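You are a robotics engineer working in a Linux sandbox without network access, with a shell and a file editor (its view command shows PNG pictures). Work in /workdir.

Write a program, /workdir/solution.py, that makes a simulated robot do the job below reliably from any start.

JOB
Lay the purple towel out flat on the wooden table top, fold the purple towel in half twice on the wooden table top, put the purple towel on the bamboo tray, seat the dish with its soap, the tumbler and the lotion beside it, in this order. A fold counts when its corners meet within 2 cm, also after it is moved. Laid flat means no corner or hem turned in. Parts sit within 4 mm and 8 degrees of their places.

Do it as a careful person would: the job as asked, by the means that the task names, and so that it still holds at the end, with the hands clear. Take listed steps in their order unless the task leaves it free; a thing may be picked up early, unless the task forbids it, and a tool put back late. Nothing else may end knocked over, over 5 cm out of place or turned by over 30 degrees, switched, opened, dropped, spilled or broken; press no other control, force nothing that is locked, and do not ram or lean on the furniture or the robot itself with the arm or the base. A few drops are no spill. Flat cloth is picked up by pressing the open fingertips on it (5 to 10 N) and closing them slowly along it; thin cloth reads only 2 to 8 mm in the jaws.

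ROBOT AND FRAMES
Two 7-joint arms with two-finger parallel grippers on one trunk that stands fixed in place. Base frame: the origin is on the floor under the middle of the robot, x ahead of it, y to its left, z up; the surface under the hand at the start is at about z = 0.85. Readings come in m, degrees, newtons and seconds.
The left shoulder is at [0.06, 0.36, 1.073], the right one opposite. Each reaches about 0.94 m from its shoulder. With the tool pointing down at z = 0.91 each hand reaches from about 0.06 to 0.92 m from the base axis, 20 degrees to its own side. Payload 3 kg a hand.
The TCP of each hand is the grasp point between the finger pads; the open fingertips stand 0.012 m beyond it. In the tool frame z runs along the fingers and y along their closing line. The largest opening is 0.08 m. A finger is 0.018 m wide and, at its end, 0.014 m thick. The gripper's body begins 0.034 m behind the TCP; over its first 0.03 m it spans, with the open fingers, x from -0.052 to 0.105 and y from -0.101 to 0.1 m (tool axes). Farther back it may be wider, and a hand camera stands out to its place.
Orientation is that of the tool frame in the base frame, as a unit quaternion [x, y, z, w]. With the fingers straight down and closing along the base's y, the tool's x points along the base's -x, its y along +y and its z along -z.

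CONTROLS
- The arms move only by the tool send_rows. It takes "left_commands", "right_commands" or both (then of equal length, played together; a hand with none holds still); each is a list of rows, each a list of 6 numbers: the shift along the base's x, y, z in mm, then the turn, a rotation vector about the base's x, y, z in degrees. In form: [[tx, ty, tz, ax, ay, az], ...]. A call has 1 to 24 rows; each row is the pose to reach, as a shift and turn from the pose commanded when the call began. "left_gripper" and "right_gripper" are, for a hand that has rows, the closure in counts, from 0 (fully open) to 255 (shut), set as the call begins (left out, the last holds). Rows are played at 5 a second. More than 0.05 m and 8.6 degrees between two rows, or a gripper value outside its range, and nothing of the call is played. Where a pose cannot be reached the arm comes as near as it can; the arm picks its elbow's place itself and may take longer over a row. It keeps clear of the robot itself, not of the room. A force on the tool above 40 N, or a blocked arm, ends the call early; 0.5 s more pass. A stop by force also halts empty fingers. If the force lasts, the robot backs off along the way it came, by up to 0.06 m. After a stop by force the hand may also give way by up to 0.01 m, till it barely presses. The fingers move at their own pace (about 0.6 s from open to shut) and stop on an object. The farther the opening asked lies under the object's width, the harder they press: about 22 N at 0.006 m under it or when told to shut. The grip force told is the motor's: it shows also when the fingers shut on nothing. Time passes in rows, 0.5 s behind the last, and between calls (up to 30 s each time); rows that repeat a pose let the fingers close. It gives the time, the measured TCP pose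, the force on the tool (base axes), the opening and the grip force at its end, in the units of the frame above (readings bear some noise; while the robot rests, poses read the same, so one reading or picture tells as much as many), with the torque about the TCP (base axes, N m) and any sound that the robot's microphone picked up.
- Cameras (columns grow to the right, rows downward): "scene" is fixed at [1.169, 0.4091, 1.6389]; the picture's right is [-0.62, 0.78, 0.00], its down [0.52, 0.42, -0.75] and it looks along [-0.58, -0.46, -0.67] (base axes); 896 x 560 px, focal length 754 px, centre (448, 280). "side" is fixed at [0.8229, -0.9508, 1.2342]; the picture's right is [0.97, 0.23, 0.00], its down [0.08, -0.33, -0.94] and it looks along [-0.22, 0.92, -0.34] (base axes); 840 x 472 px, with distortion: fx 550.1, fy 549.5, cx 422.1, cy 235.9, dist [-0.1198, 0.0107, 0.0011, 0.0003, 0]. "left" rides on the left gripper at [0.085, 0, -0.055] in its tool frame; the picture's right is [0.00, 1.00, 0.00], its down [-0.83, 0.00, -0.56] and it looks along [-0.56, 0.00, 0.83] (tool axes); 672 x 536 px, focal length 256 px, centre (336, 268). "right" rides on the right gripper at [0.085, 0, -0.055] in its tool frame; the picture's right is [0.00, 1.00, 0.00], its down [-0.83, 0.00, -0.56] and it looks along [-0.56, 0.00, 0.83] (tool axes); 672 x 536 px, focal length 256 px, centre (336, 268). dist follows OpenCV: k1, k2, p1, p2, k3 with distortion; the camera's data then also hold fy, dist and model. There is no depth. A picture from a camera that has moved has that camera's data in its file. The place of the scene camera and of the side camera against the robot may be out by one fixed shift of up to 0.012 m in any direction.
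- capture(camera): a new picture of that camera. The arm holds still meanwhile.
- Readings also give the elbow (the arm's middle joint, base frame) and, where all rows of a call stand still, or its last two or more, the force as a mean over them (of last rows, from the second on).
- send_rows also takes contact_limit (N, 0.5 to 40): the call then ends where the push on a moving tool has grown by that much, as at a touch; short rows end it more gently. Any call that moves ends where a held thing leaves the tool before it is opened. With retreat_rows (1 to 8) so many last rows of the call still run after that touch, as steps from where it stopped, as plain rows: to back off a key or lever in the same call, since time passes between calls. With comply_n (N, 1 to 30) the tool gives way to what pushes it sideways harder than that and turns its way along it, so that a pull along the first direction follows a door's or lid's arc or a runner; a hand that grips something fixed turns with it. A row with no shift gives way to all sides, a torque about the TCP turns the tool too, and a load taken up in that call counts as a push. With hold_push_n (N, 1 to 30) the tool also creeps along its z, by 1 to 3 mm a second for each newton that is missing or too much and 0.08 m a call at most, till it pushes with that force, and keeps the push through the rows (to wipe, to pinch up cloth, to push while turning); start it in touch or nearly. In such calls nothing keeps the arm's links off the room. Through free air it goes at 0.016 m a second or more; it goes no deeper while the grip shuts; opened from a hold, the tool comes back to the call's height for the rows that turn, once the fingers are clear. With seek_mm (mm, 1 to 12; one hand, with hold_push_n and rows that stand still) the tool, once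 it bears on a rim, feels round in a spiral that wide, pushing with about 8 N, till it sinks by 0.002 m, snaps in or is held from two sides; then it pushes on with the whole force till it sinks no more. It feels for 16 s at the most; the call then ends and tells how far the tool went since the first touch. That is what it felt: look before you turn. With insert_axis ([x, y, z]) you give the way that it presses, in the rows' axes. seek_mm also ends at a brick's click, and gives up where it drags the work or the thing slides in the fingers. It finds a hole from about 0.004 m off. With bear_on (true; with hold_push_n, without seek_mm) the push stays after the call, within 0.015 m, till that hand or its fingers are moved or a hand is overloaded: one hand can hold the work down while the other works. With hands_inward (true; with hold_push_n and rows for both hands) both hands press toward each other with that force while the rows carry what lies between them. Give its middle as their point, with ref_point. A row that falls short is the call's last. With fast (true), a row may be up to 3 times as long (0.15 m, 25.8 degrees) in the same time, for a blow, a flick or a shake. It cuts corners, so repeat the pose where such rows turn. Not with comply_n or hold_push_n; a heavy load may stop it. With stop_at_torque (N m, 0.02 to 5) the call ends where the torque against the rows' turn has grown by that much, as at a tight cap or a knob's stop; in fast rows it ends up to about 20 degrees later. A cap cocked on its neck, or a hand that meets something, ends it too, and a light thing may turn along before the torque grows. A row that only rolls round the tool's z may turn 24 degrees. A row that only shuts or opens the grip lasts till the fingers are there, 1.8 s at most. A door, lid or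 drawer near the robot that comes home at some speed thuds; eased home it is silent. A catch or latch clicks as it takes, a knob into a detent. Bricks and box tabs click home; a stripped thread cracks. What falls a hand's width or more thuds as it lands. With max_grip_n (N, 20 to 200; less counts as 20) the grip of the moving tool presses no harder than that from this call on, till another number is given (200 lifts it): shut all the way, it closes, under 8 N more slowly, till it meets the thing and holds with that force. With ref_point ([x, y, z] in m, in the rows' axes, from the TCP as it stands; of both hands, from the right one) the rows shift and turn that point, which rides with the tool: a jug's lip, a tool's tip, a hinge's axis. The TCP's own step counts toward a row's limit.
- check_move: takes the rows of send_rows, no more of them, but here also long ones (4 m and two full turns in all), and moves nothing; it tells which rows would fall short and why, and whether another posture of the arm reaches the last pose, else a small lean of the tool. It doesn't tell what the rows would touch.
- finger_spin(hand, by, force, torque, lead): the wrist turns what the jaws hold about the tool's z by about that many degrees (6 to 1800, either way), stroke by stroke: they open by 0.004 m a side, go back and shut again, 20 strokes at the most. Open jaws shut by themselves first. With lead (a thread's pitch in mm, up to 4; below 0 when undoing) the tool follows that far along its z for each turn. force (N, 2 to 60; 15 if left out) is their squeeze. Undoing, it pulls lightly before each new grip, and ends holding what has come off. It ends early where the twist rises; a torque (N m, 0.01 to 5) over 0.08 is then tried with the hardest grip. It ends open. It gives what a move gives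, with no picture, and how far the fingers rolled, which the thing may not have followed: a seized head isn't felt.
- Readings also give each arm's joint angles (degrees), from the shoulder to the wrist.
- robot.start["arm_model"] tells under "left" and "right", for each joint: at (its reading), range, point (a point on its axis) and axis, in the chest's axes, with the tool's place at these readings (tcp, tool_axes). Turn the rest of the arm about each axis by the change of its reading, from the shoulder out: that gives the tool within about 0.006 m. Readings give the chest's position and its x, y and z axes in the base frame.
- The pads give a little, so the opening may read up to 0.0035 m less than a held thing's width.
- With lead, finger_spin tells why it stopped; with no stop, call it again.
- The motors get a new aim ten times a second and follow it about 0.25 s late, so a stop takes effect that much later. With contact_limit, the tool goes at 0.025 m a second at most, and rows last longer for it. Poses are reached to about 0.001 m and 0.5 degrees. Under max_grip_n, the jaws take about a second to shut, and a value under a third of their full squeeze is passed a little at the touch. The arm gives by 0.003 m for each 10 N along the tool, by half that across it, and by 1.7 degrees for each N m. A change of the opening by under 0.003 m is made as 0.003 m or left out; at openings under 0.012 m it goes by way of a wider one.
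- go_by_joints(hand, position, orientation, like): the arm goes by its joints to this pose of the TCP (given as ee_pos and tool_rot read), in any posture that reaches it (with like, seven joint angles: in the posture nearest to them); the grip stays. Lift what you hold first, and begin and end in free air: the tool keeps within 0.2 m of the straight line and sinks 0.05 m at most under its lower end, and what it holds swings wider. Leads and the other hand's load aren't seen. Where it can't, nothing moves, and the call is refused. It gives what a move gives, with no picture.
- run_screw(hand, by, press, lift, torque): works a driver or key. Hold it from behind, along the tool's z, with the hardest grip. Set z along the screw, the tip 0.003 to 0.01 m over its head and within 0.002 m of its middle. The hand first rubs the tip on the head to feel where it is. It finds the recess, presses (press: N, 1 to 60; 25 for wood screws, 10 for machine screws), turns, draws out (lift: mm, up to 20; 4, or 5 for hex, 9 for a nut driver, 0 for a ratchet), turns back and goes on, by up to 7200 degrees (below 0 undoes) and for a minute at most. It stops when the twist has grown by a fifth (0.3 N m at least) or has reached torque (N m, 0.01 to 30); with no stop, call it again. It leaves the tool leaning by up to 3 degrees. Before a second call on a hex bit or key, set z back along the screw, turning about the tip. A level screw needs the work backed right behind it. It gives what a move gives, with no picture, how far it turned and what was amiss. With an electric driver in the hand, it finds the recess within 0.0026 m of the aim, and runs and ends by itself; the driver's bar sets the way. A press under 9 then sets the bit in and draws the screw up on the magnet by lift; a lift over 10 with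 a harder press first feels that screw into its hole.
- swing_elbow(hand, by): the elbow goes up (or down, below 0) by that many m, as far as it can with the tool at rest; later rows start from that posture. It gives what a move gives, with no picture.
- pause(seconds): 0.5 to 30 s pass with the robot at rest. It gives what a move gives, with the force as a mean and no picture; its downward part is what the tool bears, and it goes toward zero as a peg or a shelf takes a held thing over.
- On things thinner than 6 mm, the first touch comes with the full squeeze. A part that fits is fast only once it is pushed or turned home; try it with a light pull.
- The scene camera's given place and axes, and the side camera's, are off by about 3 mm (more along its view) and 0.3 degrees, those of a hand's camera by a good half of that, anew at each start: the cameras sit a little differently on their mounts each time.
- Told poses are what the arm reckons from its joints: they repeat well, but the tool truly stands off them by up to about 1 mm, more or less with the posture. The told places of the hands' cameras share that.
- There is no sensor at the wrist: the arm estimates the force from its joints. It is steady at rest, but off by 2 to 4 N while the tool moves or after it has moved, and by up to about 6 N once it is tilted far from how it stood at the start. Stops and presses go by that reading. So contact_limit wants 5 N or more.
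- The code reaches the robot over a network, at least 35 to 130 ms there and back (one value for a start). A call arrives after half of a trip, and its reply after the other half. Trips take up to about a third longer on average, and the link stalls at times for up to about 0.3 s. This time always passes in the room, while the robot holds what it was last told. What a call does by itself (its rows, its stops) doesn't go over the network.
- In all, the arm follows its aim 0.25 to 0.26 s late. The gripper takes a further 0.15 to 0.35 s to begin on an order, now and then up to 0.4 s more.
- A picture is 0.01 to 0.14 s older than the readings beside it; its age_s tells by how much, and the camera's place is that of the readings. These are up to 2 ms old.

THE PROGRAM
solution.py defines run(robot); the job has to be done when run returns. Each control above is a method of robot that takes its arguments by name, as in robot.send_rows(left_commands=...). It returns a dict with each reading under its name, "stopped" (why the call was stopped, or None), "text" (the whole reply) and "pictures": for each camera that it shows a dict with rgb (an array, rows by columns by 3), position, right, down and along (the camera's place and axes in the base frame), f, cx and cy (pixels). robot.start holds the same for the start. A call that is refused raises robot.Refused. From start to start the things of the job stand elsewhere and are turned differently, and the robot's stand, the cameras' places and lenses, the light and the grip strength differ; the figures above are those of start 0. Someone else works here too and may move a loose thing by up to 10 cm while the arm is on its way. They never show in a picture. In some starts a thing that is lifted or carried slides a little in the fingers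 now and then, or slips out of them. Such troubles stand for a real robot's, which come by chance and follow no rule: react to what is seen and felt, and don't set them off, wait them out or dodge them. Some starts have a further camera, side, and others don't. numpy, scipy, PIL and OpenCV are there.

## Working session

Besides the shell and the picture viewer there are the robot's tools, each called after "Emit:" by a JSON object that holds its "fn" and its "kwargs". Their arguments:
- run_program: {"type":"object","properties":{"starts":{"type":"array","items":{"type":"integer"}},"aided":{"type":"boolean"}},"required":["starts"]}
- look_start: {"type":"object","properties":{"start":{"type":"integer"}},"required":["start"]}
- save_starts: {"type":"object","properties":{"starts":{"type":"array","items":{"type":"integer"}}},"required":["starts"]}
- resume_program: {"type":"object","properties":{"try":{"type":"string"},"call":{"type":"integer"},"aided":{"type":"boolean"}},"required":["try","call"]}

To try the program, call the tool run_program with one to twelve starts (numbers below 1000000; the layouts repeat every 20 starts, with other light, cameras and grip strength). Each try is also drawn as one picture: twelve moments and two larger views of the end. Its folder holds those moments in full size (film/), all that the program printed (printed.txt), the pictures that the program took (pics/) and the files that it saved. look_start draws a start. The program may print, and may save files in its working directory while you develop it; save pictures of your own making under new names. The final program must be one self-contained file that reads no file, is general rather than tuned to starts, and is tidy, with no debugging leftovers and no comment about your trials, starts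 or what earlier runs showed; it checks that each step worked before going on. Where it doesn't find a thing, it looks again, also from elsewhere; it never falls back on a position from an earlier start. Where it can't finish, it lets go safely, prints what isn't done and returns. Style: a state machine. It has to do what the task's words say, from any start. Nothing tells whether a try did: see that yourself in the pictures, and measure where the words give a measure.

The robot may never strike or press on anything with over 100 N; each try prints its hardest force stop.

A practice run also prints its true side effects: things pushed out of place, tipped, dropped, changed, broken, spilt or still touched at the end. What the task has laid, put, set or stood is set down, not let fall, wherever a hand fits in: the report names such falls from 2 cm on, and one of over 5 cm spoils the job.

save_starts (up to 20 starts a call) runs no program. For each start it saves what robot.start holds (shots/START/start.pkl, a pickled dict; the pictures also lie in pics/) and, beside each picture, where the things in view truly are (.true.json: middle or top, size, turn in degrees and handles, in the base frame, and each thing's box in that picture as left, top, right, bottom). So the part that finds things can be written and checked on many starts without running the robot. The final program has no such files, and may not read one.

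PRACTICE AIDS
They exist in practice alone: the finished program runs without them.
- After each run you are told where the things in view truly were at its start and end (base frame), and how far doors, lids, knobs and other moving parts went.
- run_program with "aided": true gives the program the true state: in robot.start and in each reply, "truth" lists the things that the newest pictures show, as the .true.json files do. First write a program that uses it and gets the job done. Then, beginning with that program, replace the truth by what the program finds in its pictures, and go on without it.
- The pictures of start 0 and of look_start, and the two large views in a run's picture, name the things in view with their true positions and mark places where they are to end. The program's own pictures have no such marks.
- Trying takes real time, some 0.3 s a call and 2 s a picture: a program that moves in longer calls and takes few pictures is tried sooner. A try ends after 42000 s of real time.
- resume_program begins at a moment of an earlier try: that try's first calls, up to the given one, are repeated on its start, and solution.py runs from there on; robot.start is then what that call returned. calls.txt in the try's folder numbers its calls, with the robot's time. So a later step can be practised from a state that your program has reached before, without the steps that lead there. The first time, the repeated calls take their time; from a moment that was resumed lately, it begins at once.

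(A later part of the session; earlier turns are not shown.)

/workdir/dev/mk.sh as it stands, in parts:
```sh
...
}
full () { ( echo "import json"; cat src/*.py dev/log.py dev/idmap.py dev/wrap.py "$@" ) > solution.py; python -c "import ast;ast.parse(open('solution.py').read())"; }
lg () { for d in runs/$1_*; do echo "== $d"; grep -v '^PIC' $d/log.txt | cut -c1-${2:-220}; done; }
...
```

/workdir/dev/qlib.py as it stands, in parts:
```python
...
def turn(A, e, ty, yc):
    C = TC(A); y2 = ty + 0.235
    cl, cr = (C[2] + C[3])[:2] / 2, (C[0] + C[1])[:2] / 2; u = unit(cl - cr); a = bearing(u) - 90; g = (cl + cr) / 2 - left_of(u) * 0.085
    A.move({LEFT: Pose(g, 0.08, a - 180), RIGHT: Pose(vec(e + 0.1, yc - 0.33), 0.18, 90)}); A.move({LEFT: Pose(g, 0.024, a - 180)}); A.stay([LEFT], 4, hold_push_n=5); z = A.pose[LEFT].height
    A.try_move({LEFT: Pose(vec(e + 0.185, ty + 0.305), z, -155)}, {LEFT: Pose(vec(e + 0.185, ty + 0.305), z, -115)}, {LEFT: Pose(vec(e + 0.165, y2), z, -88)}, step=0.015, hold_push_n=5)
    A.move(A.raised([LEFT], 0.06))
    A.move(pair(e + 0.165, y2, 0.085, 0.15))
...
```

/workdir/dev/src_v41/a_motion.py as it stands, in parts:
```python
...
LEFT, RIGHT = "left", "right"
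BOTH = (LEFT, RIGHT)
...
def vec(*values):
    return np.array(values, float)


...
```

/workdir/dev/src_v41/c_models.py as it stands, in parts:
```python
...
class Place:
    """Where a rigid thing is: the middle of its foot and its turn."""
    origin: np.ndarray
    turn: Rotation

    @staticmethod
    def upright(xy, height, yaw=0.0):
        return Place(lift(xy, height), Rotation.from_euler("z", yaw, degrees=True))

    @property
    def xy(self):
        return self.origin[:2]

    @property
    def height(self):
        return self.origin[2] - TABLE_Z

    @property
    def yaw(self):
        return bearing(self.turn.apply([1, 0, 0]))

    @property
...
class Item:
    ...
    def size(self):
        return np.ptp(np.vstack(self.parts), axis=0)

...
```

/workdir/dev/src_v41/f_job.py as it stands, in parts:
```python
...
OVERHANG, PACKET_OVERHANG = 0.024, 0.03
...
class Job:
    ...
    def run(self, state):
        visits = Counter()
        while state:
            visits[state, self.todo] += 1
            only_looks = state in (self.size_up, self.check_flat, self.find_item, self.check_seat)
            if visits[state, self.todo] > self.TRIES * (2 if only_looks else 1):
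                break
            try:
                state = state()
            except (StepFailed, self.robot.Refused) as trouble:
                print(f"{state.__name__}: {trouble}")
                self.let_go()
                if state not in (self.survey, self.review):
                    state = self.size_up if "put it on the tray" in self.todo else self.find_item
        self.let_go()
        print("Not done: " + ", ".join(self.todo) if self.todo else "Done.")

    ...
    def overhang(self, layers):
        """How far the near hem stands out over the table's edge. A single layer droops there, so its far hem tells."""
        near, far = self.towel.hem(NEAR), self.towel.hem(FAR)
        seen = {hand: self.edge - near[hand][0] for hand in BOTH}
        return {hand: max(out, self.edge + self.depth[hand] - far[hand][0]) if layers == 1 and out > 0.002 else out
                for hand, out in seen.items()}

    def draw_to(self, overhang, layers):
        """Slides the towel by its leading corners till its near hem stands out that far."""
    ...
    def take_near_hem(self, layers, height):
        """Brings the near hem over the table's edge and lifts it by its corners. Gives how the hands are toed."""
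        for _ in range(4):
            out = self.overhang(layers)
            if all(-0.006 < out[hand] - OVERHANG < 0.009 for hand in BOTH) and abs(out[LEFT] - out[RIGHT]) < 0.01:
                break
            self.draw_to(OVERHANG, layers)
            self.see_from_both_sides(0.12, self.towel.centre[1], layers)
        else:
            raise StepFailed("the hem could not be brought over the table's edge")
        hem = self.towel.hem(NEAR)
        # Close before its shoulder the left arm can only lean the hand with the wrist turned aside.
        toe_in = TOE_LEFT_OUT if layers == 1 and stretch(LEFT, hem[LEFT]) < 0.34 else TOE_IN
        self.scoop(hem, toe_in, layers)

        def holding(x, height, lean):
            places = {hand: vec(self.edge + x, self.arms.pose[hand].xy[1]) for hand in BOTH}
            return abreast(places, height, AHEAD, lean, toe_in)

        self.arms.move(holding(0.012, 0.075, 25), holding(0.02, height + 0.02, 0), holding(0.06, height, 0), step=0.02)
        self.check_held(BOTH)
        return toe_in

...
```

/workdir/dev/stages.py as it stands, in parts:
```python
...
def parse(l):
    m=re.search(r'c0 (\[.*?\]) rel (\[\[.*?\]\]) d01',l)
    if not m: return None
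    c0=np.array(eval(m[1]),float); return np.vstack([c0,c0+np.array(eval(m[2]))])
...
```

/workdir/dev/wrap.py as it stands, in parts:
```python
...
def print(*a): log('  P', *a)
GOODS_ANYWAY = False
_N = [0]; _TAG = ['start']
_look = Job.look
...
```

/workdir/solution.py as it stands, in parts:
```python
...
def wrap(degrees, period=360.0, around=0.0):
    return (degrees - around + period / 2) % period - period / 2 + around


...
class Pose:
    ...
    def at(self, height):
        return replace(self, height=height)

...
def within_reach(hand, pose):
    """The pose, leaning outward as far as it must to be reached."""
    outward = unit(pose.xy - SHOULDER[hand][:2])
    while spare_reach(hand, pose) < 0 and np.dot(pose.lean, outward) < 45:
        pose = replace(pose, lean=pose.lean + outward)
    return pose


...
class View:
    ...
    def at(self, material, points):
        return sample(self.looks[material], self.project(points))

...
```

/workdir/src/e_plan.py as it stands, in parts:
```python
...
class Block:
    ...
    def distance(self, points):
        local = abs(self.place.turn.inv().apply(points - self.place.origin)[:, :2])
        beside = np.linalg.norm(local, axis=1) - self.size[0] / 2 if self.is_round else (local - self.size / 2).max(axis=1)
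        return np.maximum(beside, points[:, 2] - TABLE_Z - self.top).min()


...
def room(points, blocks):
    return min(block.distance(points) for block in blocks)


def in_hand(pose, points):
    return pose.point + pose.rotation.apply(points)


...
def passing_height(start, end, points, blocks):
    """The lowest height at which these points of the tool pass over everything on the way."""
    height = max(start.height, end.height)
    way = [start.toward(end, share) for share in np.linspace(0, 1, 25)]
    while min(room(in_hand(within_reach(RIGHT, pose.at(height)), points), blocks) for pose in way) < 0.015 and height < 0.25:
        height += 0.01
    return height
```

```bash
cd /workdir && ls runs | grep -E '^03[5-9]|^04' | tr '\n' ' '; diff -rq src dev/src_v41; grep -n 'OVERHANG\|ALLOWANCE' src/*.py
```

```text
035_start137 036_start140 036_start141 036_start142 036_start143 036_start144 036_start146 036_start150 036_start152 036_start153 036_start155 036_start157 036_start158 037_start142 038_start142 039_start142 040_start142 041_start160 041_start161 041_start162 041_start163 041_start165 041_start167 041_start170 041_start172 041_start173 041_start174 041_start177 041_start178 src/f_job.py:9:OVERHANG, PACKET_OVERHANG = 0.024, 0.03
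src/f_job.py:11:ALLOWANCE = {1: {LEFT: vec(0.001, 0.008), RIGHT: vec(-0.003, 0.008)}, 2: dict.fromkeys(BOTH, vec(-0.002, -0.004))}
src/f_job.py:267:            if all(-0.006 < out[hand] - OVERHANG < 0.009 for hand in BOTH) and abs(out[LEFT] - out[RIGHT]) < 0.01:
src/f_job.py:269:            self.draw_to(OVERHANG, layers)
src/f_job.py:302:        offsets = {hand: vec(-out, arms.pose[hand].xy[1] - y) + ALLOWANCE[layers][hand]
src/f_job.py:442:        pivot, end = vec(edge + 0.195, y + 0.07), vec(edge + TOWEL_WIDTH / 2 - OVERHANG - 0.002, y)
src/f_job.py:460:        pivot, end = vec(edge + 0.135, y + 0.03), vec(edge + max(towel.size) / 2 - PACKET_OVERHANG, y + 0.01)
src/f_job.py:467:        arrived = all(abs(out - PACKET_OVERHANG) < 0.012 for out in self.overhang(4).values())
```

```bash
cd /workdir && python - <<'EOF'
import re
p='src/f_job.py'; s=open(p).read()
def rep(a,b,n=1):
    global s
    assert s.count(a)==n,(a,s.count(a)); s=s.replace(a,b)
rep("OVERHANG, PACKET_OVERHANG = 0.024, 0.03\n","# By the number of layers: how far a hem stands out over the table's edge to be gripped by its faces.\nOVERHANG = {1: 0.024, 2: 0.021, 4: 0.03}\n")
rep("{LEFT: vec(0.001, 0.008), RIGHT: vec(-0.003, 0.008)}, 2: dict.fromkeys(BOTH, vec(-0.002, -0.004))","{LEFT: vec(0.003, 0.008), RIGHT: vec(-0.003, 0.008)}, 2: dict.fromkeys(BOTH, vec(-0.002, -0.002))")
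rep("""            out = self.overhang(layers)
            if all(-0.006 < out[hand] - OVERHANG < 0.009 for hand in BOTH) and abs(out[LEFT] - out[RIGHT]) < 0.01:
                break
            self.draw_to(OVERHANG, layers)
""","""            beyond = vec(*self.overhang(layers).values()) - OVERHANG[layers]
            if beyond.min() > -0.006 and beyond.max() < 0.009 and np.ptp(beyond) < 0.01:
                break
            self.draw_to(OVERHANG[layers], layers)
""")
rep("TOWEL_WIDTH / 2 - OVERHANG - 0.002","TOWEL_WIDTH / 2 - OVERHANG[2] - 0.002")
rep("max(towel.size) / 2 - PACKET_OVERHANG","max(towel.size) / 2 - OVERHANG[4]")
rep("abs(out - PACKET_OVERHANG)","abs(out - OVERHANG[4])")
rep("except (StepFailed, self.robot.Refused) as trouble:","except (StepFailed, ValueError, self.robot.Refused) as trouble:")
open(p,'w').write(s)
EOF
awk 'length>120{print FILENAME": "FNR": "length}' src/*.py
python - <<'EOF'
import ast,glob,re
src=''.join(open(f).read() for f in sorted(glob.glob('/workdir/src/*.py')))
t=ast.parse(src); names=set()
for n in ast.walk(t):
    if isinstance(n,(ast.FunctionDef,ast.ClassDef)): names.add(n.name)
    elif isinstance(n,ast.Name) and isinstance(n.ctx,ast.Store): names.add(n.id)
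    elif isinstance(n,ast.Attribute) and isinstance(n.ctx,ast.Store): names.add(n.attr)
    elif isinstance(n,ast.arg): names.add(n.arg)
print([n for n in names if len(re.findall(r'\b'+n+r'\b',src))<2])
EOF
grep -v '^PIC' runs/036_start152/log.txt | sed 's/ J \[.*//' | cut -c1-220 | head -12; sed -n 25,50p runs/036_start152/calls.txt | tr '\n' ';'; cat dev/t6.py | head -20
```

```text
src/e_plan.py: 19: 123
src/e_plan.py: 115: 125
['tilt']
start None
S survey ok t0-9 c0 [155, 301, 3] rel [[7, -3, 18], [59, 275, 25], [-14, 292, 0]] d01 20 d32 79 max 296 xy 296 top 34 open 0.31 sides [109, 284, 106, 285]
S bring_towel ok t9-23 c0 [144, 94, 3] rel [[8, -3, 18], [3, 280, 24], [-72, 284, 0]] d01 20 d32 79 max 298 xy 298 top 33 open 0.31 sides [100, 280, 103, 290]
   pinch 0.03 [7.7, 4.2]
   pinch_top_layer [4.8, 4.2]
S spread_towel ok t23-54 c0 [144, 94, 3] rel [[8, -3, 18], [3, 280, 24], [-72, 284, 0]] d01 20 d32 79 max 298 xy 298 top 33 open 0.31 sides [100, 280, 103, 290]
S check_flat ok t54-56 c0 [66, 135, 3] rel [[340, -95, 1], [311, 190, 10], [145, 211, 0]] d01 353 d32 168 max 365 xy 364 top 33 open 0.75 sides [349, 282, 197, 261]
   draw_to [-176, -75]
S smooth_towel ok t56-65 c0 [66, 135, 3] rel [[340, -95, 1], [311, 190, 10], [145, 211, 0]] d01 353 d32 168 max 365 xy 364 top 33 open 0.75 sides [349, 282, 197, 261]
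S check_flat FAIL t65-68 c0 [0, 119, 3] rel [[352, -5, 2], [213, 259, 9], [45, 227, 0]] d01 352 d32 171 max 385 xy 385 top 31 open 0.73 sides [347, 295, 197, 236]
  P check_flat: the towel did not open
S size_up ok t71-73 c0 [0, 119, 3] rel [[352, -5, 2], [213, 259, 9], [45, 227, 0]] d01 352 d32 171 max 385 xy 385 top 31 open 0.73 sides [351, 293, 197, 235]
25 30.9 s send_rows;26 31.7 s send_rows;27 32.9 s send_rows;28 33.6 s send_rows;29 34.8 s send_rows;30 36.0 s send_rows;31 36.8 s send_rows;32 38.1 s send_rows;33 39.1 s send_rows;34 43.0 s send_rows;35 44.6 s send_rows;36 49.3 s send_rows;37 51.9 s send_rows;38 53.6 s send_rows;39 55.8 s send_rows;40 55.8 s capture;41 56.0 s capture;42 57.9 s send_rows;43 58.0 s capture;44 58.1 s capture;45 60.1 s send_rows;46 61.5 s send_rows;47 64.3 s send_rows;48 65.4 s send_rows;49 67.7 s send_rows;50 67.8 s capture;
def snap(job, tag):
    r = job.robot.capture(camera='right'); a = job.arms.reply
    log('PIC', 0, tag, 'right', 'open', '%.4f' % job.arms.opening(RIGHT), json.dumps(dict(tcp=list(map(float, a['right_ee_pos'])), q=list(map(float, a['right_tool_rot'])), mount=[0]*6, truth=r.get('truth', []))))
    for t in r.get('truth', []): job.seen[t['name']] = t
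    log('S', tag, 't%.1f' % a['time'], m1(job.arms.pose[RIGHT].point - [0, 0, TABLE_Z]), m1(job.arms.opening(RIGHT)), a['right_wrist_force'], goods_line(job), job.seen['bamboo guest tray']['centre'], job.seen['bamboo guest tray']['yaw'])
    return r
def say(job): log('   text', ' | '.join(l for l in job.arms.reply['text'].split('\n') if not l.startswith(('left_', 'right_', 'chest', 'time', 'truth')))[:500])
def run(robot):
    job = Job(robot); a = job.arms; job.edge = .375
    snap(job, 'start')
    if MODE == 'seek':
        for k in range(2):
            a.stay([RIGHT], 3, hold_push_n=8, seek_mm=4, insert_axis=[0, 0, -1]); say(job); snap(job, 'seek')
    if MODE == 'wiggle':
        for k in range(2):
            p = a.pose[RIGHT]
            a.send({RIGHT: [p.moved((x, 0)) for x in (0, .001, .002, .002, 0, -.002, -.002, 0, 0)]}, hold_push_n=4); say(job); snap(job, 'wiggle')
    a.stay([RIGHT], jaws=.064); a.move(a.raised([RIGHT], .05)); snap(job, 'end')
```

```bash
cd /workdir && python - <<'EOF'
def edit(p,*pairs):
    s=open(p).read()
    for a,b in pairs:
        assert s.count(a)==1,(a,s.count(a)); s=s.replace(a,b)
    open(p,'w').write(s)
edit('src/e_plan.py',
("""        beside = np.linalg.norm(local, axis=1) - self.size[0] / 2 if self.is_round else (local - self.size / 2).max(axis=1)
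""","""        if self.is_round:
            beside = np.linalg.norm(local, axis=1) - self.size[0] / 2
        else:
            beside = (local - self.size / 2).max(axis=1)
"""),
("""    while min(room(in_hand(within_reach(RIGHT, pose.at(height)), points), blocks) for pose in way) < 0.015 and height < 0.25:
""","""    while height < 0.25 and any(room(in_hand(within_reach(RIGHT, pose.at(height)), points), blocks) < 0.015
                                for pose in way):
"""))
edit('src/c_models.py',
("""    @property
    def tilt(self):
        return math.degrees(math.acos(min(1.0, self.turn.apply([0, 0, 1])[2])))

""",""))
edit('dev/wrap.py',("GOODS_ANYWAY = False\n","Place.tilt = property(lambda self: math.degrees(math.acos(min(1.0, self.turn.apply([0, 0, 1])[2]))))\n"))
EOF
cat src/*.py > solution.py && python -c "
import solution; print('ok')" && wc solution.py
```

```text
ok
 1687  8892 80078 solution.py
```

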